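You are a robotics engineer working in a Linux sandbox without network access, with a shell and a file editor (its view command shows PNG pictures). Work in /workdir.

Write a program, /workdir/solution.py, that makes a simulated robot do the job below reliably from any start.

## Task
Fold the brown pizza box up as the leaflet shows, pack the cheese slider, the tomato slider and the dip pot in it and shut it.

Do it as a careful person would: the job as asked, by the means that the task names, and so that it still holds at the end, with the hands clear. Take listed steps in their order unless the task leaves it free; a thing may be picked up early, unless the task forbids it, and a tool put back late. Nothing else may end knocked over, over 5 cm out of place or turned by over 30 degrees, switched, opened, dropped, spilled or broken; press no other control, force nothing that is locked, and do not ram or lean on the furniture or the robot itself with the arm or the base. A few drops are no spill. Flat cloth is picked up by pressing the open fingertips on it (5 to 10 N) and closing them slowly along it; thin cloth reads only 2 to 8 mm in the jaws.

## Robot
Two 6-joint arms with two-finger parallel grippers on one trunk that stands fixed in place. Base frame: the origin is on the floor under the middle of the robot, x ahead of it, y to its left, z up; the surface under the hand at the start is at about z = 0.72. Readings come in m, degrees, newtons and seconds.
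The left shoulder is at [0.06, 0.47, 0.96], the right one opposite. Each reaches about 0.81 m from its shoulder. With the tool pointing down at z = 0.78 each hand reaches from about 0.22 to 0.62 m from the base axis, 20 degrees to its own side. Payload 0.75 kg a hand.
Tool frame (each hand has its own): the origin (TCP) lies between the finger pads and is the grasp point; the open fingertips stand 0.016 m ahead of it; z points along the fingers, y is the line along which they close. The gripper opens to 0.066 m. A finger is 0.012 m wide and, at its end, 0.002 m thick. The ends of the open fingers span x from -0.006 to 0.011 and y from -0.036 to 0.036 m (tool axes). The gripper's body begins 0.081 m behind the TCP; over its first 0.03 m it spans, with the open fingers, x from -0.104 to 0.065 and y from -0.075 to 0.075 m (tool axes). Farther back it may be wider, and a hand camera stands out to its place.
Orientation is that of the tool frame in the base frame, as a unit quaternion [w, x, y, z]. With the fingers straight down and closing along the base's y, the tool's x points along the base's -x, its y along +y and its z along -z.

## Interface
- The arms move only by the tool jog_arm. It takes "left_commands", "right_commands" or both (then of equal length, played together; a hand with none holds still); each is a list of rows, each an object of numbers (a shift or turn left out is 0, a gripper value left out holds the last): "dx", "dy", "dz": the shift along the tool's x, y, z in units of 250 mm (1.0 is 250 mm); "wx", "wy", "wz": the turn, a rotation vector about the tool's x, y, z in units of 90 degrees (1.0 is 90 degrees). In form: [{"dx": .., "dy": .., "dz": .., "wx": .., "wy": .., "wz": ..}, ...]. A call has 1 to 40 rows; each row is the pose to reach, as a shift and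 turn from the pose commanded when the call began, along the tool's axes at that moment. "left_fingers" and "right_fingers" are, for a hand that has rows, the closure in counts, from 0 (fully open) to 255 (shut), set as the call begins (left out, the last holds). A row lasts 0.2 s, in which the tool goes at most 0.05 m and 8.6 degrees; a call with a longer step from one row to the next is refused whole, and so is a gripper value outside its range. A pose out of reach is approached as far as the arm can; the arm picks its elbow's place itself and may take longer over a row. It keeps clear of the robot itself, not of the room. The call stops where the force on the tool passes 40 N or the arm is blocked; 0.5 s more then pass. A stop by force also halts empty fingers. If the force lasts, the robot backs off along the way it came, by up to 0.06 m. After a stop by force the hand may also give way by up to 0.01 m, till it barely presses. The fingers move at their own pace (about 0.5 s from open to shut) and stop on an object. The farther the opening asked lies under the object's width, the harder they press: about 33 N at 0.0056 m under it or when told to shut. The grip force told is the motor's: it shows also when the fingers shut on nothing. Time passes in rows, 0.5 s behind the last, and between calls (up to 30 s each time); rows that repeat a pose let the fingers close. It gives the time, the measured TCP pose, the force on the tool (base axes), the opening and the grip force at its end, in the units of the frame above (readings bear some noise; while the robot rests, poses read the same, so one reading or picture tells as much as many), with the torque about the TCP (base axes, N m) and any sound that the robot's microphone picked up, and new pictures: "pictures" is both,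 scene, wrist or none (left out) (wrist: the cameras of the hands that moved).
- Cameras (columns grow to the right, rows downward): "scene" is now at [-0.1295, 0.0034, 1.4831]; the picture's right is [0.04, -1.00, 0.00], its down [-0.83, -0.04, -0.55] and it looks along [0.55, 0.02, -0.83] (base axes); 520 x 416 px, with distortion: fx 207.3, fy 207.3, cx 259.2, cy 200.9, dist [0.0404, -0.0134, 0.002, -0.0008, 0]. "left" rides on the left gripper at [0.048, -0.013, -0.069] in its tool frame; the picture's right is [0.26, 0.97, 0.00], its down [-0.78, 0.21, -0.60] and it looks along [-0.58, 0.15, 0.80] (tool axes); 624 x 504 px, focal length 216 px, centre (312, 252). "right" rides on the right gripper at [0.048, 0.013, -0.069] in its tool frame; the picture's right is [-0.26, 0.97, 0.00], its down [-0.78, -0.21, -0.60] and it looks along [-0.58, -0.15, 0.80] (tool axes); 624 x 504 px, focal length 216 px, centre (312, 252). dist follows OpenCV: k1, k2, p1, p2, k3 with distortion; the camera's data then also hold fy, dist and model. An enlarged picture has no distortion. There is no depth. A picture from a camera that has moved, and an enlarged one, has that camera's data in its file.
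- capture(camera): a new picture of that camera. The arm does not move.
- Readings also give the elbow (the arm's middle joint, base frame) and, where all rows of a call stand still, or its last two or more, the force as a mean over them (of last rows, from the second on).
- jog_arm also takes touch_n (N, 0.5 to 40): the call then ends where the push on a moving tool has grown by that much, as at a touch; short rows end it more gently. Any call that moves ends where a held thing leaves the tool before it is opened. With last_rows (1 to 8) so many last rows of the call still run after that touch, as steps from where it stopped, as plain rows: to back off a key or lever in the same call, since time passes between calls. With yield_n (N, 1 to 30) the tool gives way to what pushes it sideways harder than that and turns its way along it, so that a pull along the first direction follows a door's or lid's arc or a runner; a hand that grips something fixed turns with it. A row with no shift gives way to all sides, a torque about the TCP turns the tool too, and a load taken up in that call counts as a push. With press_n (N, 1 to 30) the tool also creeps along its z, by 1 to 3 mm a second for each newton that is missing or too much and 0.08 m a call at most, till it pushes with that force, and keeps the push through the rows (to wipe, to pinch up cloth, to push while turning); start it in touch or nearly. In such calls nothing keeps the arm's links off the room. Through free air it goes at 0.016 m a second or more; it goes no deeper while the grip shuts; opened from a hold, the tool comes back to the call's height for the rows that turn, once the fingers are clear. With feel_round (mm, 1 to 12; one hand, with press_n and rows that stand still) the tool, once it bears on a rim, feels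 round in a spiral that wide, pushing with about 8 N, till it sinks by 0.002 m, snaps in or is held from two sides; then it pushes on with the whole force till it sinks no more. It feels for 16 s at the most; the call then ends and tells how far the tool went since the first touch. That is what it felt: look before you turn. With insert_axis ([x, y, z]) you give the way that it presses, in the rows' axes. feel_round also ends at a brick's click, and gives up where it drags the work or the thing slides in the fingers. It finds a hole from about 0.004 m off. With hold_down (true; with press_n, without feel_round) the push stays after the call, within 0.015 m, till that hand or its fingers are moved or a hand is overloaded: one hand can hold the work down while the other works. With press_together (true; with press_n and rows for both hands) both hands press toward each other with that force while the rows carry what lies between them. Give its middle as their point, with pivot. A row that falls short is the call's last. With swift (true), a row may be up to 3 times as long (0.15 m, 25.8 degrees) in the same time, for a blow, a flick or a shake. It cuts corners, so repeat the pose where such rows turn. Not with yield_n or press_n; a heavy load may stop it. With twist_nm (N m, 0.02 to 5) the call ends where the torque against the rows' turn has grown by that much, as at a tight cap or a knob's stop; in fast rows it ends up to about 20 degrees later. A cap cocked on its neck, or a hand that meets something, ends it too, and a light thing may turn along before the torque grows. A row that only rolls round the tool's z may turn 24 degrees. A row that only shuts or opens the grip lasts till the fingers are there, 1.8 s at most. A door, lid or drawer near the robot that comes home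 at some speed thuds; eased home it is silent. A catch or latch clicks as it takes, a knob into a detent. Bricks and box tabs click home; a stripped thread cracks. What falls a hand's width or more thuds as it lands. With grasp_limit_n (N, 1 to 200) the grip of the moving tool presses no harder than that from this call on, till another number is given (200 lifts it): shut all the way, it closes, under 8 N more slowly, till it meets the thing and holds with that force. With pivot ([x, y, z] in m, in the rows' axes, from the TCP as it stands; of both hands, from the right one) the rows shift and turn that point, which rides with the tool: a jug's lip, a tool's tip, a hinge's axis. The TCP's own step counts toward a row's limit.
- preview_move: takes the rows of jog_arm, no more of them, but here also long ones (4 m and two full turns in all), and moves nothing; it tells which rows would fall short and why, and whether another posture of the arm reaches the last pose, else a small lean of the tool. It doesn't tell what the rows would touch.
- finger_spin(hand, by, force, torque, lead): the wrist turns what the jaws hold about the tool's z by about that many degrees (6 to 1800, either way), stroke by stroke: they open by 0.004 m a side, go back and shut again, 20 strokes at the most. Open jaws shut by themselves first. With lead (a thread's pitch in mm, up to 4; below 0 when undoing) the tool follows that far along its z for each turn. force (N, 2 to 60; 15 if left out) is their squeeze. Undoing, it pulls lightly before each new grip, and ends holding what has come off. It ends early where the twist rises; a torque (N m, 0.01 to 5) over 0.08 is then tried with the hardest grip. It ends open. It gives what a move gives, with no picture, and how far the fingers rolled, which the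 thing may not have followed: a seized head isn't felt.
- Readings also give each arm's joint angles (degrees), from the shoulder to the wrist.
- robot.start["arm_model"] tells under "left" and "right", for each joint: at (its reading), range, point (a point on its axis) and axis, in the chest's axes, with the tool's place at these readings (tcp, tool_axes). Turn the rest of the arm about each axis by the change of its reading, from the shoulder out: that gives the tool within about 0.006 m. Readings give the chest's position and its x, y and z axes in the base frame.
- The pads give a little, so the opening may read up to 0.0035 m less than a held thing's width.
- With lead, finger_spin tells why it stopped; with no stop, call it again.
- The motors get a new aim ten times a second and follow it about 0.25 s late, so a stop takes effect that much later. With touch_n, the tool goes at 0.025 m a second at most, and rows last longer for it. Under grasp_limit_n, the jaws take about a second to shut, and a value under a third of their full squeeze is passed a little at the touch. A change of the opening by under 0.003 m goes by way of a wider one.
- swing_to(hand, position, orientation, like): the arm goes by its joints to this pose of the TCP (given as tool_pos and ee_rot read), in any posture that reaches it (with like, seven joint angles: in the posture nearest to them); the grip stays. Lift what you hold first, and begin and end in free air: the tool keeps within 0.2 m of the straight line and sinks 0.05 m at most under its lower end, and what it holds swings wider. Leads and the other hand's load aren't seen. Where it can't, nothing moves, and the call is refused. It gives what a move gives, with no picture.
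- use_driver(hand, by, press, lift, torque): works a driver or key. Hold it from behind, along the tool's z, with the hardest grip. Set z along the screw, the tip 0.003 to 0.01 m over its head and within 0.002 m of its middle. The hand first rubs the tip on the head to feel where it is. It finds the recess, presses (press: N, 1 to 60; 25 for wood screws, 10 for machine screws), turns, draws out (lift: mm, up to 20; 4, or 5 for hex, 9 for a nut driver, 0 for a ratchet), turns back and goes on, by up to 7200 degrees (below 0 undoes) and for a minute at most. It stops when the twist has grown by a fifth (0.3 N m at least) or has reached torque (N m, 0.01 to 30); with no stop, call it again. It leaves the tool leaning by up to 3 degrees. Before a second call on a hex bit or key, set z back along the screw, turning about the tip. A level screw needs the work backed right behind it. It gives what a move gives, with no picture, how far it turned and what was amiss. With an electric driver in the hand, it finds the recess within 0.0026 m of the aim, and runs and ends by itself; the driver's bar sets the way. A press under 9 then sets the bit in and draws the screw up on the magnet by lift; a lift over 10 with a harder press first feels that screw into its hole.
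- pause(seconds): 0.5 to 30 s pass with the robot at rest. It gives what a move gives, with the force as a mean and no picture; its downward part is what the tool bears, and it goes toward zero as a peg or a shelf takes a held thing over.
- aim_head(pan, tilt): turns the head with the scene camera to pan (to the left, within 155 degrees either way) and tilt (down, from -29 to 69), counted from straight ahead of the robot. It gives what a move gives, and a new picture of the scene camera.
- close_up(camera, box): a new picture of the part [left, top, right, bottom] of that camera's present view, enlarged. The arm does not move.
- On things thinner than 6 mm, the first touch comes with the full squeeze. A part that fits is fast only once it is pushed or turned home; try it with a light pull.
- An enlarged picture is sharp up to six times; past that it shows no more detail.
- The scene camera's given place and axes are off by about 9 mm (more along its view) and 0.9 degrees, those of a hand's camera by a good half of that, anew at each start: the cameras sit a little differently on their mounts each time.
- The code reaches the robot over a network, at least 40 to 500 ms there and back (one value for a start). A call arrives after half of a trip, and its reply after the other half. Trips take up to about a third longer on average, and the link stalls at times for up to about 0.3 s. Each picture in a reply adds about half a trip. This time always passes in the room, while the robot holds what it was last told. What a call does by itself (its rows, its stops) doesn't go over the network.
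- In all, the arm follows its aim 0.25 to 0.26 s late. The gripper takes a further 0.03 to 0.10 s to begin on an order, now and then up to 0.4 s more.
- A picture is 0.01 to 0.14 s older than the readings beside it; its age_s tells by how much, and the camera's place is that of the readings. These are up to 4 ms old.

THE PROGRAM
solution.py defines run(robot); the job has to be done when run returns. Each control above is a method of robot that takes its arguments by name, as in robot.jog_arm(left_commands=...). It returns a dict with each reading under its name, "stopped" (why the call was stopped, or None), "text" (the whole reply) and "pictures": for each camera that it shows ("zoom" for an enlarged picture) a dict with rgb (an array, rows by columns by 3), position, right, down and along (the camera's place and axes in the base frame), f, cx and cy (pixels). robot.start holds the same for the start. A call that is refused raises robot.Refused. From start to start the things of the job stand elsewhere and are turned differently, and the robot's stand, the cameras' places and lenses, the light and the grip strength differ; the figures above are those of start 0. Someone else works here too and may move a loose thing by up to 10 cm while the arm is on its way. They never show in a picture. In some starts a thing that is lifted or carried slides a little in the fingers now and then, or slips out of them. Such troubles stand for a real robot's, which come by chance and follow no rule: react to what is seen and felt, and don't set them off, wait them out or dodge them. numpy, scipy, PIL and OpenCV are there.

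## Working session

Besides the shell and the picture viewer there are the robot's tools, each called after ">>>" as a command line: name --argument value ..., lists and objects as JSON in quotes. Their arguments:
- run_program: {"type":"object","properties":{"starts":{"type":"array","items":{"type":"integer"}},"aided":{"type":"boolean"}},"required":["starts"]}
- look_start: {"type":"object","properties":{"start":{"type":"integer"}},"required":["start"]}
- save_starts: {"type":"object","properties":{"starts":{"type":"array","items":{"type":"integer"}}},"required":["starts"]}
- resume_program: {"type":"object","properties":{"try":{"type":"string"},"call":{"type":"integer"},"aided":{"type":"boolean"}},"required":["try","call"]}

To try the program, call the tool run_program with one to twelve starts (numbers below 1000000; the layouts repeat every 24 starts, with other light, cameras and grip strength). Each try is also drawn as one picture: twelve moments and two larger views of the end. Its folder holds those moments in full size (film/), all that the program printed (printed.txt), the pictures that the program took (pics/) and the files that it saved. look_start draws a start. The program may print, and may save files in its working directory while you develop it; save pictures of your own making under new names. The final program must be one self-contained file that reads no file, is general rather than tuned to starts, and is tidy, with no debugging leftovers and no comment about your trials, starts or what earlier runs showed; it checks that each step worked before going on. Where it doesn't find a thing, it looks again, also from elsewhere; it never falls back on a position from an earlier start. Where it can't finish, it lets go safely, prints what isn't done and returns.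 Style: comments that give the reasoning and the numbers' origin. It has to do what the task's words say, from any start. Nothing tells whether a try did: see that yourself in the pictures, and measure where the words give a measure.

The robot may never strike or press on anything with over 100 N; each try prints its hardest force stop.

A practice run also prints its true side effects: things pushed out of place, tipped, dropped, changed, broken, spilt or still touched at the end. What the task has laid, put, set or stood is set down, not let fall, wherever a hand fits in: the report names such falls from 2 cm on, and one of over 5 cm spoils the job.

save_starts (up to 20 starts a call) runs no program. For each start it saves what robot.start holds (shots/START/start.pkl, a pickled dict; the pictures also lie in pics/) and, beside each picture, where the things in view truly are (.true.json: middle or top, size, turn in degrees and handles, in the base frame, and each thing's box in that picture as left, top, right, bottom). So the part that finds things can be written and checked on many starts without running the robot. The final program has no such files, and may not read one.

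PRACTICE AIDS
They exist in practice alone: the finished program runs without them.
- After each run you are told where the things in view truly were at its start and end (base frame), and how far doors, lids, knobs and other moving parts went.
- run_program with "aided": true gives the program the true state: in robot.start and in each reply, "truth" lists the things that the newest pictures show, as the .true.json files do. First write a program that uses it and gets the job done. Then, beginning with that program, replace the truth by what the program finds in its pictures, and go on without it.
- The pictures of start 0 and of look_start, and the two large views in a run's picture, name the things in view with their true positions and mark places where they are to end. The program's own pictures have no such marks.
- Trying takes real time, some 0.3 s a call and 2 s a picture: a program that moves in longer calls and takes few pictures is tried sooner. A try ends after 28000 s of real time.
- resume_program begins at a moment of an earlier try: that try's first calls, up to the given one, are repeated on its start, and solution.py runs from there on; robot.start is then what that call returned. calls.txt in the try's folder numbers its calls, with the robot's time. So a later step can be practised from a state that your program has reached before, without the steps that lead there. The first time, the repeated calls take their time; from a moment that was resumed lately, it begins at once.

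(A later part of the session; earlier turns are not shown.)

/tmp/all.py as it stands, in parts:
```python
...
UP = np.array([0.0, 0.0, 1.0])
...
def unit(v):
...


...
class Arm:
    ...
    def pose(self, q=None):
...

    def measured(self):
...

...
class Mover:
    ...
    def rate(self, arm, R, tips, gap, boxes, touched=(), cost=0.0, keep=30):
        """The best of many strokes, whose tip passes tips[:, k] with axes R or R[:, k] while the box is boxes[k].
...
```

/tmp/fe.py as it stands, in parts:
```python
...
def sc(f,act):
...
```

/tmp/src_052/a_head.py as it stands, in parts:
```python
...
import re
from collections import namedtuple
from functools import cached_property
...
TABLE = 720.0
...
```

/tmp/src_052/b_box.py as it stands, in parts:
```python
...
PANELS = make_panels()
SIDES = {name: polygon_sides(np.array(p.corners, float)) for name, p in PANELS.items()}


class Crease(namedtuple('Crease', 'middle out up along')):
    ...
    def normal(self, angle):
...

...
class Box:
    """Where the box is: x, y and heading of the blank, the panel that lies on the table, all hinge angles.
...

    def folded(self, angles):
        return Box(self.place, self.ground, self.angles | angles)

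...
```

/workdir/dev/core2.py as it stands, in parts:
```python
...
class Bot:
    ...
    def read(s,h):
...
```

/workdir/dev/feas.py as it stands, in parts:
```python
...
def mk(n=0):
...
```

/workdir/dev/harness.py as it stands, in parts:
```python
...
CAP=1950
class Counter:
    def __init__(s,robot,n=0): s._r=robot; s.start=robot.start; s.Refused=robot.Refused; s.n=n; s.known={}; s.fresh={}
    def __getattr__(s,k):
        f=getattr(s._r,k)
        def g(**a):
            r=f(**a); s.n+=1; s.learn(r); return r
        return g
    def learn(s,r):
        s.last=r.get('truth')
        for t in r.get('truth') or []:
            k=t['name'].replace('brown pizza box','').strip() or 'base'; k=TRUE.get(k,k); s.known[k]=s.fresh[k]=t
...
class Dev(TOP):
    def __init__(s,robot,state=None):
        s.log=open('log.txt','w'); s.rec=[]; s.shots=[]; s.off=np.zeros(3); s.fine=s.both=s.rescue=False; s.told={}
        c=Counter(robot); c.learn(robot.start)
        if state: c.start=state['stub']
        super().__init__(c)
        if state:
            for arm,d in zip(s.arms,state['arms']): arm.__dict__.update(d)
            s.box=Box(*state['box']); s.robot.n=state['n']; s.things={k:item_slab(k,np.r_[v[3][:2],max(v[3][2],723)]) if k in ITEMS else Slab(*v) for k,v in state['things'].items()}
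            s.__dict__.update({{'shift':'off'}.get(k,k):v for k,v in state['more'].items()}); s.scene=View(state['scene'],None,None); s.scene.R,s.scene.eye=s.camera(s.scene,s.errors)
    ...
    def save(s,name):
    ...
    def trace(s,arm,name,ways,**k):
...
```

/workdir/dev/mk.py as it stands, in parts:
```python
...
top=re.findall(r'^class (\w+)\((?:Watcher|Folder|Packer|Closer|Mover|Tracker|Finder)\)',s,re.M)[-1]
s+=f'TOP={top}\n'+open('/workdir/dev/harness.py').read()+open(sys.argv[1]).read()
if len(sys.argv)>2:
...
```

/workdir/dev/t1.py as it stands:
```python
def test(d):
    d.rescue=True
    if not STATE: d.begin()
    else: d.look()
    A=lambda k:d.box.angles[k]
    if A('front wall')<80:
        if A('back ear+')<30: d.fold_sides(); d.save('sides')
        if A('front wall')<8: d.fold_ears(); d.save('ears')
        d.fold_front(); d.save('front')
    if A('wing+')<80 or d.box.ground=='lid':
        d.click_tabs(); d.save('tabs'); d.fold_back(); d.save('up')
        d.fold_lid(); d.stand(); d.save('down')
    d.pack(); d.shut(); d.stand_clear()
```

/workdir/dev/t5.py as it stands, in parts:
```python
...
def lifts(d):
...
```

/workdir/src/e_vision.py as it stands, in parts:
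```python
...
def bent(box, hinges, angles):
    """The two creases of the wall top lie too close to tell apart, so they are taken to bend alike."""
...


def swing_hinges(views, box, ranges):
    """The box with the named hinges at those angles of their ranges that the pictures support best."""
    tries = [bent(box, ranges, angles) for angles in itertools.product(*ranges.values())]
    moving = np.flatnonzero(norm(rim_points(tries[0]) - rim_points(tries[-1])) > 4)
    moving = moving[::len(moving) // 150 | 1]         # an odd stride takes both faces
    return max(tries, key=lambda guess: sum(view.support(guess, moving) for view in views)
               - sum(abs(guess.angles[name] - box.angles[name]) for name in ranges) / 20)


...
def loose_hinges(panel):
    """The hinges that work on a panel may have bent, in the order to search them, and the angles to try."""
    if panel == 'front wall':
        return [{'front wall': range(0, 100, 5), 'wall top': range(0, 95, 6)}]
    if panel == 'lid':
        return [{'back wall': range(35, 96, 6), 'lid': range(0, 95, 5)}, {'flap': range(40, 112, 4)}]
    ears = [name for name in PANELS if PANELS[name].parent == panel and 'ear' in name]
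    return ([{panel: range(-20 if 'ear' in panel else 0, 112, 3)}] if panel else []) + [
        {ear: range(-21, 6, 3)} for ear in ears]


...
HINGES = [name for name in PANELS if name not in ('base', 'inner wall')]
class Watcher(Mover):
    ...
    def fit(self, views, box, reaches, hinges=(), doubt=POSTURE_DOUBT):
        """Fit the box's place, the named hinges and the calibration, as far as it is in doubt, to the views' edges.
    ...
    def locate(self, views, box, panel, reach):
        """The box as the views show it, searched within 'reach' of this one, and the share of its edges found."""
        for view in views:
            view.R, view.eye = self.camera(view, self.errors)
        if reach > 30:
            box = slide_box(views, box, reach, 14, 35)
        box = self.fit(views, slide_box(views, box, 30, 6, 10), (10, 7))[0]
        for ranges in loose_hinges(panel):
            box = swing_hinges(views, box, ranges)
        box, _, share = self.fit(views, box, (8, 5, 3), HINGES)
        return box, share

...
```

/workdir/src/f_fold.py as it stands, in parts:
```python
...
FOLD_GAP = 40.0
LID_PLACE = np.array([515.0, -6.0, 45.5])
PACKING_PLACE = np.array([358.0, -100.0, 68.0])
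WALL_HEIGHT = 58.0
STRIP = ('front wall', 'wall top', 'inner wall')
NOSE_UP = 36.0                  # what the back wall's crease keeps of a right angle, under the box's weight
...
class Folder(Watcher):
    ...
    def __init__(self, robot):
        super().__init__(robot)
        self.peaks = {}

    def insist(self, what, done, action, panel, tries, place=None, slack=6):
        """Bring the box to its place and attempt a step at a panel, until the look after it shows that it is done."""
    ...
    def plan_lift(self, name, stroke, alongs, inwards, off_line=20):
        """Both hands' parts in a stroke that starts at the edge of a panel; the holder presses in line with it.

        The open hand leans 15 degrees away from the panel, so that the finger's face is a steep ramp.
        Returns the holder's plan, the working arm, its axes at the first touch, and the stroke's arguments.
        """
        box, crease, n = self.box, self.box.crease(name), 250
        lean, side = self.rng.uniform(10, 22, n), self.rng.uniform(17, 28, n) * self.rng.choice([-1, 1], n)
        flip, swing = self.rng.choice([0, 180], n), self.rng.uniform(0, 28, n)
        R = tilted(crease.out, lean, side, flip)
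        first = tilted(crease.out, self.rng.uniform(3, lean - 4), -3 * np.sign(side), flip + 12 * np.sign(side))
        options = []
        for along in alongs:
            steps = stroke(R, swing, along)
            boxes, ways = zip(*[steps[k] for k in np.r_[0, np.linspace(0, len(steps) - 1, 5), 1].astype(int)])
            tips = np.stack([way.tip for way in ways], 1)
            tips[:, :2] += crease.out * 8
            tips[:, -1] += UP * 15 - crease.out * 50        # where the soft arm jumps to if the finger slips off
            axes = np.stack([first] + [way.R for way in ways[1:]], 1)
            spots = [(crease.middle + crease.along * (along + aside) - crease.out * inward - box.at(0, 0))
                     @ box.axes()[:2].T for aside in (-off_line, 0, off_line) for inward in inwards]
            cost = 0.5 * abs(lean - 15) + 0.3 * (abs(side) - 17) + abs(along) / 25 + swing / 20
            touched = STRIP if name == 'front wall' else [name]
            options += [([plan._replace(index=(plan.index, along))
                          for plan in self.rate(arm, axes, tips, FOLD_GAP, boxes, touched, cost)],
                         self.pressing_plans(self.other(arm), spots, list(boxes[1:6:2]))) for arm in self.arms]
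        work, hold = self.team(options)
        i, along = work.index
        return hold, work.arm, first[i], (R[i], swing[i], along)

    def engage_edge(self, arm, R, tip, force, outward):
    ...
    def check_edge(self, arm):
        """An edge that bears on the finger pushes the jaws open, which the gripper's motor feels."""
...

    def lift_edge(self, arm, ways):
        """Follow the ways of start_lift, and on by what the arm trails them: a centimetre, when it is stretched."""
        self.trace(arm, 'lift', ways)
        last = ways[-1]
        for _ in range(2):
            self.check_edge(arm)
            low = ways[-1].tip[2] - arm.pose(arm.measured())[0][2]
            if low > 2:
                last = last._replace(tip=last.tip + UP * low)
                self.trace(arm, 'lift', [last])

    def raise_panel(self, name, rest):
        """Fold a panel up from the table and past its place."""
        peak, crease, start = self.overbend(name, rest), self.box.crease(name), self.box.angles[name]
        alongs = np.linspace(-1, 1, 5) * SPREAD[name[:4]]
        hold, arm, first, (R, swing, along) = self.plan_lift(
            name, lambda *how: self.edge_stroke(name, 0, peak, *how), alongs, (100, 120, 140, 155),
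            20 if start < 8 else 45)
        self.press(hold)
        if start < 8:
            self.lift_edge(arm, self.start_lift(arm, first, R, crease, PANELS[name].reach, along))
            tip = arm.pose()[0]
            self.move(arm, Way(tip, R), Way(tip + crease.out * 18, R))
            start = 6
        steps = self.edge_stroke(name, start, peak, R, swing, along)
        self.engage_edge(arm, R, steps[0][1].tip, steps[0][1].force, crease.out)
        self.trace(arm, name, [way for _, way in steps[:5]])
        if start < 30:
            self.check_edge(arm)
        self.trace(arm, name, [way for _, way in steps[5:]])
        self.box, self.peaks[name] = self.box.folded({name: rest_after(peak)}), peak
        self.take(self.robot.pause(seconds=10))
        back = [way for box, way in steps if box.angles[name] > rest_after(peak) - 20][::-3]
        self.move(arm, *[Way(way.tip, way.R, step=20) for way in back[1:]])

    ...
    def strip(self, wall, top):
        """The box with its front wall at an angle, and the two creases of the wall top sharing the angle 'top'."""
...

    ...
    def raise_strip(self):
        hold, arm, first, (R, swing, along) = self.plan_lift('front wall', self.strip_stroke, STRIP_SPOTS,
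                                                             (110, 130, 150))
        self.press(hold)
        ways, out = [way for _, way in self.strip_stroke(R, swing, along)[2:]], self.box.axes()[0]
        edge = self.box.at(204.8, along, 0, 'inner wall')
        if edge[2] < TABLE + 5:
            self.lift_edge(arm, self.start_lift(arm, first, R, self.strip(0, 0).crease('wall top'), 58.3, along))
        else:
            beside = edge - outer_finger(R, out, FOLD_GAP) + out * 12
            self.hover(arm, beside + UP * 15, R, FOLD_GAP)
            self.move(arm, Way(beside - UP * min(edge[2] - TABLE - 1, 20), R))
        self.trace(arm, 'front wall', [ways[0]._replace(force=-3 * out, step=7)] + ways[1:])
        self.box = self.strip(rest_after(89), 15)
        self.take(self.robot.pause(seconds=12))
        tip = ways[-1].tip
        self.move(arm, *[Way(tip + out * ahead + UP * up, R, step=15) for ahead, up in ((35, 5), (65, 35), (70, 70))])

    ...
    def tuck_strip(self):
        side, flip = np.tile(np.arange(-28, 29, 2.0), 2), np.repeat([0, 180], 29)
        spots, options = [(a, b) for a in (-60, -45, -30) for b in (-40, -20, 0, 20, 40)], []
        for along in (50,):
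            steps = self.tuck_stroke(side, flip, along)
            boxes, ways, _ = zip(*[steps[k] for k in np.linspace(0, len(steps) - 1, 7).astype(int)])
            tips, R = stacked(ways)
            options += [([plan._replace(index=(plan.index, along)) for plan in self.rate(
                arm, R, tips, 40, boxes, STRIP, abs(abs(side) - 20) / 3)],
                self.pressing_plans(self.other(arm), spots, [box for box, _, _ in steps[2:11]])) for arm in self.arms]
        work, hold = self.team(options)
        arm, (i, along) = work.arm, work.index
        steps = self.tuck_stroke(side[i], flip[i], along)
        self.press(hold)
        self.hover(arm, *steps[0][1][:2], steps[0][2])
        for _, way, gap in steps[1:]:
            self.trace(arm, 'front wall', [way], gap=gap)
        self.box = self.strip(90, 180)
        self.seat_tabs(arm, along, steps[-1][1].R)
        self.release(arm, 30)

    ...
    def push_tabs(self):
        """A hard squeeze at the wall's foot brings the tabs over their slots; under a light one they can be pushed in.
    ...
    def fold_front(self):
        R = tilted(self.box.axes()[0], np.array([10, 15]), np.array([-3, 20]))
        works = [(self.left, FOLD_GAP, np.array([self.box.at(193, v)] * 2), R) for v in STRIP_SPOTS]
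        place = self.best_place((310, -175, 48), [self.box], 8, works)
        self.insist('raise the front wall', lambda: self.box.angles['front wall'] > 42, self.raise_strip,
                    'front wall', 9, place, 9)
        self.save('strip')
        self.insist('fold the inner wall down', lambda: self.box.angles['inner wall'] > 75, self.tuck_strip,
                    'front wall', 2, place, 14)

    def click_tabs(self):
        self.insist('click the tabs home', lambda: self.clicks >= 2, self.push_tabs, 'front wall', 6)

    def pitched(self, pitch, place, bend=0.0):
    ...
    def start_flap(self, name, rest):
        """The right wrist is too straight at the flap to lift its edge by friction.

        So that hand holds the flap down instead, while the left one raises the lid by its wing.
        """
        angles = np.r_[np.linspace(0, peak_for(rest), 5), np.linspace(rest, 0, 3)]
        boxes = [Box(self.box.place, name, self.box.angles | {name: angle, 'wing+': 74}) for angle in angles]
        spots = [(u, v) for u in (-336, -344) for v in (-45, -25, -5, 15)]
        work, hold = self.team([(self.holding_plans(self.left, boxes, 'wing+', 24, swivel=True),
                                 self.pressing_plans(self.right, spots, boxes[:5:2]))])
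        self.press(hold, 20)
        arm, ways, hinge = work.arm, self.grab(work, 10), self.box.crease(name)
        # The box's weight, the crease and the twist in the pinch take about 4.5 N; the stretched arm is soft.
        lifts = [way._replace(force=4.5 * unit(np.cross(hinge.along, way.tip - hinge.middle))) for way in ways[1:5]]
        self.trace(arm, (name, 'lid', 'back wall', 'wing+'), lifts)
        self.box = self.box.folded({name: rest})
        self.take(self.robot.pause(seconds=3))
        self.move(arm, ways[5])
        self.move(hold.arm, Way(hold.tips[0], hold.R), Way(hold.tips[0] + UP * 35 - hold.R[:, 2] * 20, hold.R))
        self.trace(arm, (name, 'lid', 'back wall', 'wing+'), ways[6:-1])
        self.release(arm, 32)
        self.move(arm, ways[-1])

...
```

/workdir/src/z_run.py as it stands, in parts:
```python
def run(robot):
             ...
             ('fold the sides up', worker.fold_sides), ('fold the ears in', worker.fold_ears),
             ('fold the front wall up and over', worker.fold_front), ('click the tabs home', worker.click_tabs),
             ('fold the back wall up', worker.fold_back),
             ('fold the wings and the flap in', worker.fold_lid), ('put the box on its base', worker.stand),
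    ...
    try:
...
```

```bash
cd /workdir; python3 - <<'E'
import re
def sub(f,a,b,n=1):
    s=open(f).read(); assert s.count(a)>=1,(f,a); open(f,'w').write(s.replace(a,b) if n==0 else s.replace(a,b,n))
sub('src/b_box.py',"for name, p in PANELS.items()}\n","for name, p in PANELS.items()}\nTUCKED = {'front wall': 90, 'wall top': 75, 'inner wall': 104}      # the finished front wall\n")
sub('src/b_box.py',"    def folded(self, angles):","""    @property
    def tucked(self):
        return self.angles['inner wall'] == TUCKED['inner wall']

    def folded(self, angles):""")
sub('src/e_vision.py',"""    tries = [bent(box, ranges, angles) for angles in itertools.product(*ranges.values())]
""","""    tries = [bent(box, ranges, angles) for angles in itertools.product(*ranges.values())]
    tries += [box.folded(TUCKED)] * ('wall top' in ranges)
""")
sub('src/e_vision.py',"""    if panel == 'front wall':
        return [{'front wall': range(0, 100, 5), 'wall top': range(0, 95, 6)}]""","""    if panel == 'front wall':       # unless it is tucked in, it springs back into these ranges
        return [{'front wall': range(0, 71, 5), 'wall top': range(0, 73, 6)}]""")
sub('src/e_vision.py',"self.fit(views, box, (8, 5, 3), HINGES)","self.fit(views, box, (8, 5, 3), [h for h in HINGES if not (box.tucked and h in TUCKED)])")
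sub('src/f_fold.py',"self.box = self.strip(90, 180)","self.box = self.box.folded(TUCKED)")
sub('src/f_fold.py',"""        self.insist('fold the inner wall down', lambda: self.box.angles['inner wall'] > 75, self.tuck_strip,
                    'front wall', 2, place, 14)

    def click_tabs(self):
        self.insist('click the tabs home', lambda: self.clicks >= 2, self.push_tabs, 'front wall', 6)
""","""        self.insist('fold the inner wall down until both tabs click', lambda: self.clicks >= 2,
                    lambda: self.push_tabs() if self.box.tucked else self.tuck_strip(), 'front wall', 9, place, 16)
""")
sub('src/f_fold.py',"STRIP = ('front wall', 'wall top', 'inner wall')","STRIP = tuple(TUCKED)")
sub('src/z_run.py',"""('fold the front wall up and over', worker.fold_front), ('click the tabs home', worker.click_tabs),
             ('fold the back wall up', worker.fold_back),""","""('fold the front wall up and over', worker.fold_front), ('fold the back wall up', worker.fold_back),""")
sub('dev/t1.py',"d.click_tabs(); d.save('tabs'); ","")
sub('dev/t1.py',"d.rescue=True","d.rescue=False")
sub('src/f_fold.py','''    def lift_edge(self, arm, ways):
        """Follow the ways of start_lift, and on by what the arm trails them: a centimetre, when it is stretched."""
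        self.trace(arm, 'lift', ways)
        last = ways[-1]
        for _ in range(2):
            self.check_edge(arm)
            low = ways[-1].tip[2] - arm.pose(arm.measured())[0][2]
            if low > 2:
                last = last._replace(tip=last.tip + UP * low)
                self.trace(arm, 'lift', [last])
''','''    def lift(self, arm, ways, up=UP):
        """Follow ways that lift something, and on by what the arm trails them: a centimetre, when it is stretched."""
        self.trace(arm, 'lift', ways)
        last = ways[-1]
        for _ in range(2):
            if not arm.holding:
                self.check_edge(arm)
            low = (ways[-1].tip - arm.pose(arm.measured())[0]) @ up
            if low > 2:
                last = last._replace(tip=last.tip + up * min(low, 18))
                self.trace(arm, 'lift', [last])
''')
sub('src/f_fold.py',"self.lift_edge(","self.lift(",0)
sub('src/f_fold.py',"        self.trace(arm, (name, 'lid', 'back wall', 'wing+'), lifts)\n","        self.lift(arm, lifts, unit(lifts[-1].force))\n")
E
cat /tmp/fe.py | head -30; cat > /tmp/fe3.py <<'E'
exec(open('/tmp/fe.py').read().split("for n in map")[0])
f=mk(0); f.__class__=G; rng=np.random.default_rng(1)
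for place in((515,-6,45.5),(519,-3,46)):
  for rest in(17,20):
    o=[]
    for k in range(8):
      p=place+rng.normal(0,1,3)*[5,5,1.5]
      f.box=Box(p,'lid',W|{'wing-':91,'wing+':78}); o+=[sc(f,lambda:f.start_flap('flap',rest))]
    print(place,rest,*o,flush=True)
E
OMP_NUM_THREADS=1 python3 /tmp/fe3.py
```

```text
exec(open('/workdir/dev/feas.py').read())
class Stop(Exception): pass
class G(F):
    def press(s,*a): raise Stop
    def grab(s,*a): raise Stop
    def note(s,w,*a): s.noted=a
I=lambda v:'['+' '.join('%.0f'%x for x in v)+']'
def sc(f,act):
    try: act()
    except Stop:
        a=f.noted
        return '%.0f/%.0f/%.0f'%(a[1].score,a[2].score,a[0]-a[1].score-a[2].score) if len(a)==3 else '%s%s'%a
    except Miss as m: return 'NONE'
W={'front wall':90,'wall top':80,'inner wall':100,'back wall':33,'side+':89,'side-':89,'front ear+':90,'front ear-':90,'back ear+':90,'back ear-':90}
for n in map(int,sys.argv[2:]):
    f=mk(n); f.__class__=G; o=[]
    if 's' in sys.argv[1]:
        f.box=Box((313,-195,46)); p=f.clear_place('side-',(311,-191,45),f.right); f.box=Box(p); o+=['S-',I(p),sc(f,lambda:f.raise_panel('side-',85))]
        f.box=f.box.folded({'side-':87}); p=f.clear_place('side+',(345,-215,42),f.left); f.box=f.box.moved(p); o+=['S+',I(p),sc(f,lambda:f.raise_panel('side+',85))]
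        d={k:round(s.distance(np.concatenate([rim_points(f.box.folded({'side+':a})) for a in(0,45,60)]),True).min()) for k,s in f.things.items()}; o+=[d['tray'],min(d[k] for k in ITEMS),d['leaflet']]
    if 'l' in sys.argv[1]:
        f.box=Box((497,-19,45),'lid',W)
        for name,wish,arm in (('wing-',(495,-10,45),f.right),('wing+',(520,-20,38),f.left)):
            p=f.clear_place(name,wish,arm); f.box=f.box.moved(p); o+=[name,I(p),sc(f,lambda:f.raise_panel(name,83))]; f.box=f.box.folded({name:89})
        o+=['stay',sc(f,lambda:f.start_flap('flap',25))]
        p=f.clear_place('flap',(505,-5,45),f.right); f.box=f.box.moved(p); o+=['F',I(p),sc(f,lambda:f.start_flap('flap',25))]; f.box=f.box.folded({'flap':25}); o+=[sc(f,lambda:f.raise_panel('flap',62))]
    print(n,*o,flush=True)
(515, -6, 45.5) 17 6/31/30 9/28/30 -1/28/30 12/30/30 11/28/30 13/29/30 10/28/30 4/27/30
(515, -6, 45.5) 20 -5/27/30 -1/30/30 9/26/30 12/29/30 -1/28/30 11/26/30 8/27/30 10/28/30
(519, -3, 46) 17 12/31/30 13/30/30 12/29/30 6/28/30 14/29/30 7/29/30 12/29/30 13/27/30
(519, -3, 46) 20 12/28/30 14/27/30 12/27/30 -0/29/30 12/30/30 10/27/30 10/28/30 13/26/30
```

```bash
cd /workdir; sed -i 's/LID_PLACE = np.array(\[515.0, -6.0, 45.5\])/LID_PLACE = np.array([518.0, -4.0, 46.0])/' src/f_fold.py; cat /tmp/st.py | head -30; python3 /tmp/st.py 2>&1 | tail -30; python3 dev/mk.py dev/t1.py; N=200 OMP_NUM_THREADS=1 python3 dev/crash.py 7 | tail -8
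```

```text
exec(open('/workdir/dev/load.py').read())
rows=[]
for d in sorted(glob.glob('/workdir/runs/052_*')):
    rec=pickle.load(open(d+'/rec.pkl','rb')); L=open(d+'/log.txt').read().split('\n'); prev=''
    for i,l in enumerate(L):
        m=re.match(r'(\d+) +lift (\w) tip \[(\S+) (\S+) (\S+)\].*grip (\S+)',l)
        if m and 'lift' not in L[i-1]:
            n=int(m[1]); mine=[r for r in rec if r[1][0]==m[2] and r[0]<=n]; e,f=mine[-2],mine[-1]
            u,v=float(m[3]),float(m[4]); name='flap' if u<-300 else 'wing'+'+-'[v<0] if u<-150 else 'strip' if abs(v)<100 else 'side'+'+-'[v<0]
            arm=Arm(e[1]); p,R=arm.pose(e[2]); pm,Rm=arm.pose(e[3]); o=-unit(e[5]*[1,1,0]); al=np.cross(UP,o); R2=arm.pose(f[2])[1]
            lean=lambda R:np.degrees(np.arctan2(-R[:,2]@o,-R[2,2])); side=lambda R:np.degrees(np.arctan2(-R[:,2]@al,-R[2,2]))
            rows.append((name+m[2],float(m[6])>1.2,np.degrees(min(e[2][4],f[2][4])),np.degrees(abs(f[2]-e[2]).max()),e[6]@o,e[6][2],(pm-p)@o,(pm-p)[2],(pm-p)@al,lean(R),lean(Rm),side(Rm)*np.sign(side(R)),lean(R2),abs(side(R2))))
print('q4 dq Fout Fz eout ez eal lean1 lean1m side1m lean2 side2')
for k in sorted({r[0] for r in rows}):
    for ok in(1,0):
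        X=np.array([r[2:] for r in rows if r[0]==k and r[1]==ok])
        if len(X): print('%-7s'%k,'ok ' if ok else 'BAD',len(X),X.mean(0),'sd',X.std(0)[2:7])
pickle.dump(rows,open('/tmp/rows.pkl','wb'))
X=np.array([r[1:] for r in rows if not r[0].startswith('flap')],float)
print(np.round([np.corrcoef(X[:,0],X[:,j])[0,1] for j in range(1,X.shape[1])],2).tolist())
q4 dq Fout Fz eout ez eal lean1 lean1m side1m lean2 side2
flapr   ok  7 [17.3 93.7 15.9 12.2  1.2  0.4  0.   3.5  3.3  3.2 14.  18.2] sd [4.7 6.2 4.2 0.6 0.5]
flapr   BAD 57 [17.8 95.3 17.3 14.8  2.6  0.5 -0.1  3.3  2.8  3.1 13.9 18.1] sd [ 7.3 10.4  5.   0.6  1.2]
side+l  ok  14 [42.4 34.5 15.   7.1 -1.5  0.8 -2.4 10.7 10.6  2.8 17.8 17.2] sd [4.6 1.9 1.  0.7 1.2]
side+l  BAD 3 [37.4 35.  17.4  7.3 -0.9  0.6 -1.2 11.6 11.5  2.8 18.8 17.6] sd [0.9 1.1 0.9 0.5 1.6]
side-r  ok  12 [34.7 28.7 14.1  6.2 -1.7  0.3  0.6  7.3  7.5  2.9 15.  15. ] sd [1.  2.  0.7 0.5 1.5]
stripl  ok  6 [37.7 28.9 15.1  7.1 -1.1  0.1 -0.2  7.2  7.   2.9 15.7 15.7] sd [1.6 1.9 1.6 0.8 1. ]
stripl  BAD 1 [36.6 28.8 14.   2.7 -1.6  0.7 -1.4  9.5  9.6  2.6 15.9 16.3] sd [0. 0. 0. 0. 0.]
stripr  BAD 7 [37.8 28.5 14.4  4.8 -1.8 -0.1  0.4  7.4  7.4  2.9 15.4 14.6] sd [0.4 1.6 1.  0.5 1.3]
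wing+l  ok  6 [39.8 35.5 23.9 11.7  2.8  0.3 -0.3  6.4  5.4  2.9 14.7 16.3] sd [5.3 2.9 2.2 0.5 1.5]
wing+l  BAD 1 [40.4 31.3 24.8 10.9  2.7  0.9 -3.4  3.3  2.4  2.9 14.  14.6] sd [0. 0. 0. 0. 0.]
wing-r  ok  10 [34.8 30.6 15.7  5.2  1.7  0.3 -0.7  6.1  6.   3.  15.4 14.9] sd [1.  1.3 0.8 0.6 0.9]
wing-r  BAD 4 [35.  28.1 13.   6.2 -3.7  0.6  1.   6.3  6.5  2.9 14.9 14.6] sd [4.4 3.9 7.6 2.  3.3]
[0.08, 0.16, 0.08, 0.19, 0.23, 0.06, -0.15, 0.02, 0.0, 0.05, 0.02, 0.14]
467   ('back wall', 'lid', 'flap', 'wing+', 'wing-') r tip [39 -37 84] err [-7 -7 -4] ff [-6 -0 -1] F [0 -0 0] gap 52.9 grip 0.1
468   ('back wall', 'lid', 'flap', 'wing+', 'wing-') r tip [43 -46 87] err [-7 -16 9] ff [-6 -0 -1] F [0 -0 0] gap 53.9 grip 0.1
469   ('back wall', 'lid', 'flap', 'wing+', 'wing-') r tip [51 -38 91] err [1 -8 13] ff [0 0 -1] F [0 -0 0] gap 66.0 grip 0.1
471   ('back wall', 'lid', 'flap', 'wing+', 'wing-') r tip [51 -37 48] err [-9 -7 -10] ff [0 0 -10] F [0 -0 0] gap 66.0 grip 0.1
473   ('back wall', 'lid', 'flap', 'wing+', 'wing-') r tip [63 -40 128] err [3 -10 18] ff [0 0 0] F [0 -0 0] gap 66.0 grip 0.1
478    L [0.9] [ 360.5 -100.    68.3] b FW=90 WT=75 BW=90 L=90 F=90 S+=85 FE+=87 BE+=87 W+=90 S-=85 FE-=87 BE-=87 W-=95
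480 END t=1074 cpu 48
```

```bash
cd /workdir; for f in runs/052_*/log.txt; do grep -A14 "STATE ears" $f | grep -m1 team | sed "s|^|$f |" | cut -c6-140; done; grep -A22 "STATE ears" runs/052_start52/log.txt | cut -c1-150
```

```text
052_start48/log.txt 225 team 76 apart 33: l 21 at [194 82] z [-27 -23] | r 24 at [-58 62] z [-19 25]
052_start49/log.txt 281 team 66 apart 34: l 9 at [194 82] z [-27 -24] | r 27 at [-59 62] z [-20 26]
052_start50/log.txt 272 team 81 apart 39: l 24 at [194 82] z [-26 -27] | r 27 at [-18 62] z [5 43]
052_start51/log.txt 256 team 81 apart 47: l 24 at [194 82] z [-26 -24] | r 27 at [-38 62] z [-1 53]
052_start52/log.txt 365 team 76 apart 47: l 22 at [194 82] z [-31 -23] | r 24 at [-39 62] z [8 43]
052_start54/log.txt 253 team 68 apart 30: l 12 at [194 82] z [-25 -36] | r 26 at [-18 82] z [-3 62]
052_start56/log.txt 268 team 80 apart 38: l 22 at [194 82] z [-29 -26] | r 28 at [-59 62] z [-20 28]
052_start60/log.txt 277 team 80 apart 31: l 24 at [194 82] z [-26 -26] | r 26 at [-59 62] z [-36 49]
052_start62/log.txt 225 team 77 apart 33: l 22 at [194 82] z [-27 -23] | r 25 at [-58 62] z [-19 25]
052_start65/log.txt 290 team 66 apart 35: l 10 at [193 82] z [-20 -25] | r 26 at [-59 62] z [-22 34]
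052_start69/log.txt 273 team 75 apart 29: l 21 at [194 82] z [-27 -23] | r 24 at [-38 62] z [-22 51]
352 STATE ears t=801
352 hold 31 right
357   pinch r tip [-3 -98 34] err [0 -0 1] ff [0 0 0] F [-2 1 5] gap 2.1 grip 15.6
365    L [0.77] [316 -172 48] b  | err [-1.1 -1.3  0.4] L+4 W-+5 top+4
365 team 76 apart 47: l 22 at [194 82] z [-31 -23] | r 24 at [-39 62] z [8 43]
373   front wall l tip [55 89 76] err [-16 7 0] ff [-3 0 0] F [3 5 0] gap 39.9 grip 0.0
381    L [0.85] [317 -171 48] b  | err [-0.6  0.3 -0.2] L+4 top+3
381 team 82 apart 29: l 24 at [194 82] z [-27 -30] | r 30 at [-59 62] z [-29 18]
389   lift l tip [121 106 34] err [-56 19 -2] ff [-9 -0 -4] F [-0 -1 -2] gap 39.9 grip 0.1
389 miss raise the front wall the edge slipped off the finger
395    L [0.82] [317 -171 48] b FW=3 IW=3 WT=6 | err [ 0.9  1.4 -0. ] BW-3 L+4 FE++3 BE+-3
395 team 81 apart 42: l 25 at [194 82] z [-26 -28] | r 26 at [-19 62] z [-8 62]
403   front wall l tip [71 82 72] err [-0 0 -3] ff [-3 0 0] F [5 6 1] gap 40.3 grip 1.4
411    L [0.7] [318 -170 48] b FE+=90 FE-=90 FW=51 IW=6 WT=8 | err [-1.3 -0.4  0.3] BW-3 L+5
411 STATE strip t=951
411 team 85 apart 36: l 26 at [193 50] z [-6 -37] | r 29 at [-60 20] z [1 21]
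418   front wall l tip [193 52 65] err [-0 2 -1] ff [0 0 0] F [-0 1 1] gap 56.0 grip 0.1
419   front wall l tip [125 49 82] err [5 -1 -1] ff [0 0 0] F [1 1 -1] gap 56.0 grip 0.0
420   front wall l tip [109 48 77] err [11 -2 -1] ff [0 0 -1] F [4 7 2] gap 55.6 grip 0.1
421   front wall l tip [98 47 69] err [12 -3 1] ff [0 0 -2] F [6 8 6] gap 55.6 grip 0.1
422   front wall l tip [91 46 61] err [11 -4 2] ff [0 0 -3] F [3 5 7] gap 56.0 grip 0.1
423   front wall l tip [85 45 55] err [10 -5 3] ff [0 0 -3] F [2 1 6] gap 49.0 grip 0.5
424   front wall l tip [82 48 55] err [3 -2 2] ff [0 0 -5] F [-1 -4 6] gap 38.5 grip 1.4
```

```bash
cd /workdir; python3 - <<'E'
def sub(f,a,b,n=1):
    s=open(f).read(); assert s.count(a)>=1,(f,a); open(f,'w').write(s.replace(a,b) if n==0 else s.replace(a,b,n))
sub('src/a_head.py',"from collections import namedtuple","from collections import Counter, namedtuple")
sub('src/f_fold.py',"        self.peaks = {}\n","        self.peaks = {}             # how far each crease has been bent\n        self.lifts = Counter()      # how often each arm has been at each panel; if one fails, the other gets a turn\n")
sub('src/f_fold.py',"self.rate(arm, axes, tips, FOLD_GAP, boxes, touched, cost)],","self.rate(arm, axes, tips, FOLD_GAP, boxes, touched, cost + 5 * self.lifts[name, arm])],")
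sub('src/f_fold.py',"        i, along = work.index\n        return hold","        i, along = work.index\n        self.lifts[name, work.arm] += 1\n        return hold")
sub('src/f_fold.py',"if edge[2] < TABLE + 5:","if edge[2] < TABLE + 8:")
sub('dev/harness.py',"class Counter:","class Counting:")
sub('dev/harness.py',"c=Counter(robot)","c=Counting(robot)")
E
python3 dev/mk.py dev/t1.py; N=200 OMP_NUM_THREADS=1 python3 dev/crash.py 9 | tail -3; rm -rf /tmp/src_056; cp -r src /tmp/src_056
```

```text
474    L [0.9] [359.6 -99.8  68.6] b FW=90 WT=75 BW=90 L=90 F=90 S+=85 FE+=87 BE+=87 W+=90 S-=85 FE-=87 BE-=87 W-=95
476 END t=1047 cpu 46
```

>>> run_program --starts '[72,73,75,76,79,80,81,85,89,91,93,95]' --aided true

```text
start 72: the program ran to its end; ended at 966 s after 419 calls; force stops 0; side effects: none; picture: runs/056_start72/film.png
truly, at the start (base frame, m): brown pizza box middle [0.306, -0.246, 0.721], turned 142.0 degrees; cheese slider middle [0.562, -0.011, 0.745], turned 36.0 degrees; brown pizza box inside top [0.305, -0.247, 0.723], turned 142.0 degrees; tomato slider middle [0.51, 0.059, 0.745], turned 76.0 degrees; dip pot middle [0.615, -0.082, 0.738], turned 36.0 degrees; brown pizza box right front ear middle [0.282, -0.076, 0.721], turned to -0.0 degrees (shut 90.0, open 0.0); brown pizza box inner wall middle [0.418, -0.104, 0.721], turned to -0.0 degrees (shut 90.0, open 0.0); brown pizza box left side middle [0.404, -0.322, 0.721], turned to 0.0 degrees (shut 90.0, open 0.0); brown pizza box wall top middle [0.399, -0.128, 0.721], turned to -0.0 degrees (shut 90.0, open 0.0); brown pizza box left front ear middle [0.476, -0.23, 0.721], turned to -0.0 degrees (shut 90.0, open 0.0); brown pizza box front wall middle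 [0.38, -0.152, 0.721], turned to -0.0 degrees (shut 90.0, open 0.0); brown pizza box left back ear middle [0.331, -0.415, 0.721], turned to 0.0 degrees (shut 90.0, open 0.0); order tray middle [0.562, -0.011, 0.724], turned 36.0 degrees; brown pizza box back wall middle [0.232, -0.339, 0.721], turned to -0.0 degrees (shut 90.0, open 0.0); pizza box leaflet middle [0.441, -0.536, 0.853], turned -138.0 degrees; brown pizza box right side middle [0.209, -0.169, 0.721], turned to 0.0 degrees (shut 90.0, open 0.0)
truly, at the end (base frame, m): brown pizza box middle [0.316, -0.176, 0.721], turned 136.0 degrees; cheese slider middle [0.562, -0.011, 0.745], turned 36.0 degrees; brown pizza box inside top [0.314, -0.177, 0.723], turned 136.0 degrees; tomato slider middle [0.51, 0.059, 0.745], turned 76.0 degrees; dip pot middle [0.615, -0.082, 0.738], turned 36.0 degrees; brown pizza box left side middle [0.386, -0.243, 0.749], turned to 87.4 degrees (shut 90.0, open 0.0); brown pizza box left front ear middle [0.427, -0.158, 0.75], turned to 86.2 degrees (shut 90.0, open 0.0); brown pizza box right front ear middle [0.328, -0.063, 0.751], turned to 85.9 degrees (shut 90.0, open 0.0); yellow t-shirt middle [0.675, -0.29, 0.764], its own corners (two of the hem, then the upper outer ends) [[0.614, -0.362, 0.723], [0.669, -0.269, 0.722], [0.708, -0.438, 0.732], [0.584, -0.296, 0.721]], the middle of its top edge [0.775, -0.235, 0.724], 12% lying open; brown pizza box left back ear middle [0.304, -0.288, 0.75], turned to 87.8 degrees (shut 90.0, open 0.0); brown pizza box inner wall middle [0.44, -0.045, 0.722], turned to -0.1 degrees (shut 90.0, open 0.0); brown pizza box wall top middle [0.419, -0.067, 0.722], turned to 0.0 degrees (shut 90.0, open 0.0); brown pizza box front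 wall middle [0.398, -0.09, 0.722], turned to 0.0 degrees (shut 90.0, open 0.0); pizza box leaflet middle [0.441, -0.536, 0.853], turned -138.0 degrees; order tray middle [0.562, -0.011, 0.724], turned 36.0 degrees; brown pizza box right side middle [0.244, -0.108, 0.749], turned to 86.2 degrees (shut 90.0, open 0.0)
truly, parts that move: brown pizza box right front ear turns from 90 (shut) to 0 (open) degrees: -0 at the start, -37.7 to 155.6 on the way, 85.9 at the end; brown pizza box inner wall turns from 90 (shut) to 0 (open) degrees: -0 at the start, -0.1 to 0.5 on the way, -0.1 at the end; brown pizza box left side turns from 90 (shut) to 0 (open) degrees: 0 at the start, 0 to 146.9 on the way, 87.4 at the end; brown pizza box wall top turns from 90 (shut) to 0 (open) degrees: -0 at the start, -0.2 to 0.4 on the way, 0 at the end; brown pizza box left front ear turns from 90 (shut) to 0 (open) degrees: -0 at the start, -27.9 to 155.4 on the way, 86.2 at the end; brown pizza box front wall turns from 90 (shut) to 0 (open) degrees: -0 at the start, -1.8 to 0.9 on the way, 0 at the end; brown pizza box left back ear turns from 90 (shut) to 0 (open) degrees: 0 at the start, -27.9 to 156.3 on the way, 87.8 at the end; brown pizza box back wall turns from 90 (shut) to 0 (open) degrees: -0 at the start, -0.4 to 0.7 on the way, 0 at the end
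Trouble on the way to fold the side-: the edge slipped off the finger
Trouble on the way to fold the side-: the edge slipped off the finger
Trouble on the way to fold the side+: the edge slipped off the finger
Trouble on the way to raise the front wall: stopped in row 10 (left hand): the arm was blocked (hand on something outside); the commanded pose is now the measured one
Trouble on the way to raise the front wall: stopped in row 10 (left hand): the arm was blocked (hand on something outside); the commanded pose is now the measured one
Trouble on the way to raise the front wall: stopped in row 10 (left hand): the arm was blocked (hand on something outside); the commanded pose is now the measured one
Trouble on the way to raise the front wall: stopped in row 10 (left hand): the arm was blocked (hand on something outside); the commanded pose is now the measured one
Trouble on the way to raise the front wall: stopped in row 10 (left hand): the arm was blocked (hand on something outside); the commanded pose is now the measured one
Trouble on the way to raise the front wall: stopped in row 10 (left hand): the arm was blocked (hand on something outside); the commanded pose is now the measured one
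Trouble on the way to raise the front wall: stopped in row 10 (left hand): the arm was blocked (hand on something outside); the commanded pose is now the measured one
Trouble on the way to raise the front wall: stopped in row 10 (left hand): the arm was blocked (hand on something outside); the commanded pose is now the measured one
Trouble on the way to raise the front wall: stopped in row 10 (left hand): the arm was blocked (hand on something outside); the commanded pose is now the measured one

start 73: the program ran to its end; ended at 1371 s after 627 calls; force stops 6, the hardest at 46 N; side effects: sb tray was pushed out of place; picture: runs/056_start73/film.png
truly, at the start (base frame, m): brown pizza box middle [0.288, -0.22, 0.721], turned 149.0 degrees; cheese slider middle [0.539, 0.097, 0.745], turned 143.0 degrees; brown pizza box inside top [0.287, -0.221, 0.723], turned 149.0 degrees; tomato slider middle [0.487, 0.026, 0.745], turned -177.0 degrees; dip pot middle [0.592, 0.168, 0.738], turned 143.0 degrees; brown pizza box front wall middle [0.35, -0.118, 0.721], turned to -0.0 degrees (shut 90.0, open 0.0); brown pizza box left front ear middle [0.455, -0.184, 0.721], turned to -0.0 degrees (shut 90.0, open 0.0); brown pizza box wall top middle [0.366, -0.091, 0.721], turned to -0.0 degrees (shut 90.0, open 0.0); brown pizza box inner wall middle [0.382, -0.065, 0.721], turned to -0.0 degrees (shut 90.0, open 0.0); brown pizza box left side middle [0.394, -0.284, 0.721], turned to 0.0 degrees (shut 90.0, open 0.0); brown pizza box right front ear middle [0.243, -0.055, 0.721], turned to -0.0 degrees (shut 90.0, open 0.0); brown pizza box right side middle [0.182, -0.155, 0.721], turned to 0.0 degrees (shut 90.0, open 0.0); brown pizza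 box back wall middle [0.226, -0.321, 0.721], turned to -0.0 degrees (shut 90.0, open 0.0); brown pizza box left back ear middle [0.333, -0.384, 0.721], turned to 0.0 degrees (shut 90.0, open 0.0); pizza box leaflet middle [0.407, -0.51, 0.853], turned -131.0 degrees; yellow t-shirt middle [0.675, -0.29, 0.764], its own corners (two of the hem, then the upper outer ends) [[0.614, -0.362, 0.723], [0.669, -0.269, 0.722], [0.708, -0.438, 0.732], [0.584, -0.296, 0.721]], the middle of its top edge [0.775, -0.235, 0.724], 12% lying open
truly, at the end (base frame, m): brown pizza box middle [0.386, -0.147, 0.745], turned 169.0 degrees; cheese slider middle [0.453, 0.027, 0.745], turned 144.0 degrees; brown pizza box inside top [0.386, -0.149, 0.746], turned 169.0 degrees; tomato slider middle [0.385, -0.055, 0.745], turned -173.0 degrees; dip pot middle [0.505, 0.098, 0.738], turned 144.0 degrees; brown pizza box right front ear middle [0.334, -0.059, 0.795], turned to 92.7 degrees (shut 90.0, open 0.0); brown pizza box inner wall middle [0.412, -0.016, 0.799], turned to 65.3 degrees (shut 90.0, open 0.0); brown pizza box front wall middle [0.409, -0.033, 0.769], turned to -12.8 degrees (shut 90.0, open 0.0); brown pizza box left front ear middle [0.469, -0.086, 0.795], turned to 92.4 degrees (shut 90.0, open 0.0); brown pizza box right side middle [0.289, -0.135, 0.771], turned to 87.3 degrees (shut 90.0, open 0.0); brown pizza box wall top middle [0.414, -0.005, 0.773], turned to 52.7 degrees (shut 90.0, open 0.0); brown pizza box lid flap middle [0.33, -0.431, 0.851], turned to 64.3 degrees (shut 90.0, open 0.0); brown pizza box right lid wing middle [0.258, -0.333, 0.808], turned to 96.2 degrees (shut 90.0, open 0.0); brown pizza box lid middle [0.345, -0.357, 0.788],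 turned to -0.6 degrees (shut 90.0, open 0.0); brown pizza box left lid wing middle [0.435, -0.368, 0.809], turned to 95.4 degrees (shut 90.0, open 0.0); brown pizza box left side middle [0.482, -0.173, 0.771], turned to 85.8 degrees (shut 90.0, open 0.0)
truly, parts that move: brown pizza box front wall turns from 90 (shut) to 0 (open) degrees: -0 at the start, -54.5 to 90.4 on the way, -12.8 at the end; brown pizza box left front ear turns from 90 (shut) to 0 (open) degrees: -0 at the start, -23.4 to 155.3 on the way, 92.4 at the end; brown pizza box wall top turns from 90 (shut) to 0 (open) degrees: -0 at the start, -0.4 to 97 on the way, 52.7 at the end; brown pizza box inner wall turns from 90 (shut) to 0 (open) degrees: -0 at the start, -0.1 to 117.3 on the way, 65.3 at the end; brown pizza box left side turns from 90 (shut) to 0 (open) degrees: 0 at the start, 0 to 144.7 on the way, 85.8 at the end; brown pizza box right front ear turns from 90 (shut) to 0 (open) degrees: -0 at the start, -28.8 to 155.9 on the way, 92.7 at the end; brown pizza box right side turns from 90 (shut) to 0 (open) degrees: 0 at the start, 0 to 147.1 on the way, 87.3 at the end; brown pizza box back wall turns from 90 (shut) to 0 (open) degrees: -0 at the start, -0.4 to 90.4 on the way, 43 at the end
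Trouble on the way to fold the side-: the edge slipped off the finger
Trouble on the way to raise the front wall: stopped in row 10 (left hand): the arm was blocked (hand on something outside); the commanded pose is now the measured one
Trouble on the way to raise the front wall: stopped in row 10 (left hand): the arm was blocked (hand on something outside); the commanded pose is now the measured one
Trouble on the way to raise the front wall: stopped in row 10 (left hand): the arm was blocked (hand on something outside); the commanded pose is now the measured one
Trouble on the way to fold the wing+: the edge slipped off the finger
Trouble on the way to fold the flap: the box has been moved
Trouble on the way to fold the flap: stopped in row 3 (right hand): the force on the tool passed its limit at 40 N (the readings are from after the stop); the commanded pose is now the measured one
Trouble on the way to fold the flap: stopped in row 3 (right hand): the force on the tool passed its limit at 40 N (the readings are from after the stop); the commanded pose is now the measured one
Trouble on the way to fold the flap: stopped in row 2 (right hand): the force on the tool passed its limit at 43 N (the readings are from after the stop); the commanded pose is now the measured one
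Trouble on the way to fold the flap: stopped in row 8 (right hand): the force on the tool passed its limit at 40 N (the readings are from after the stop); the commanded pose is now the measured one
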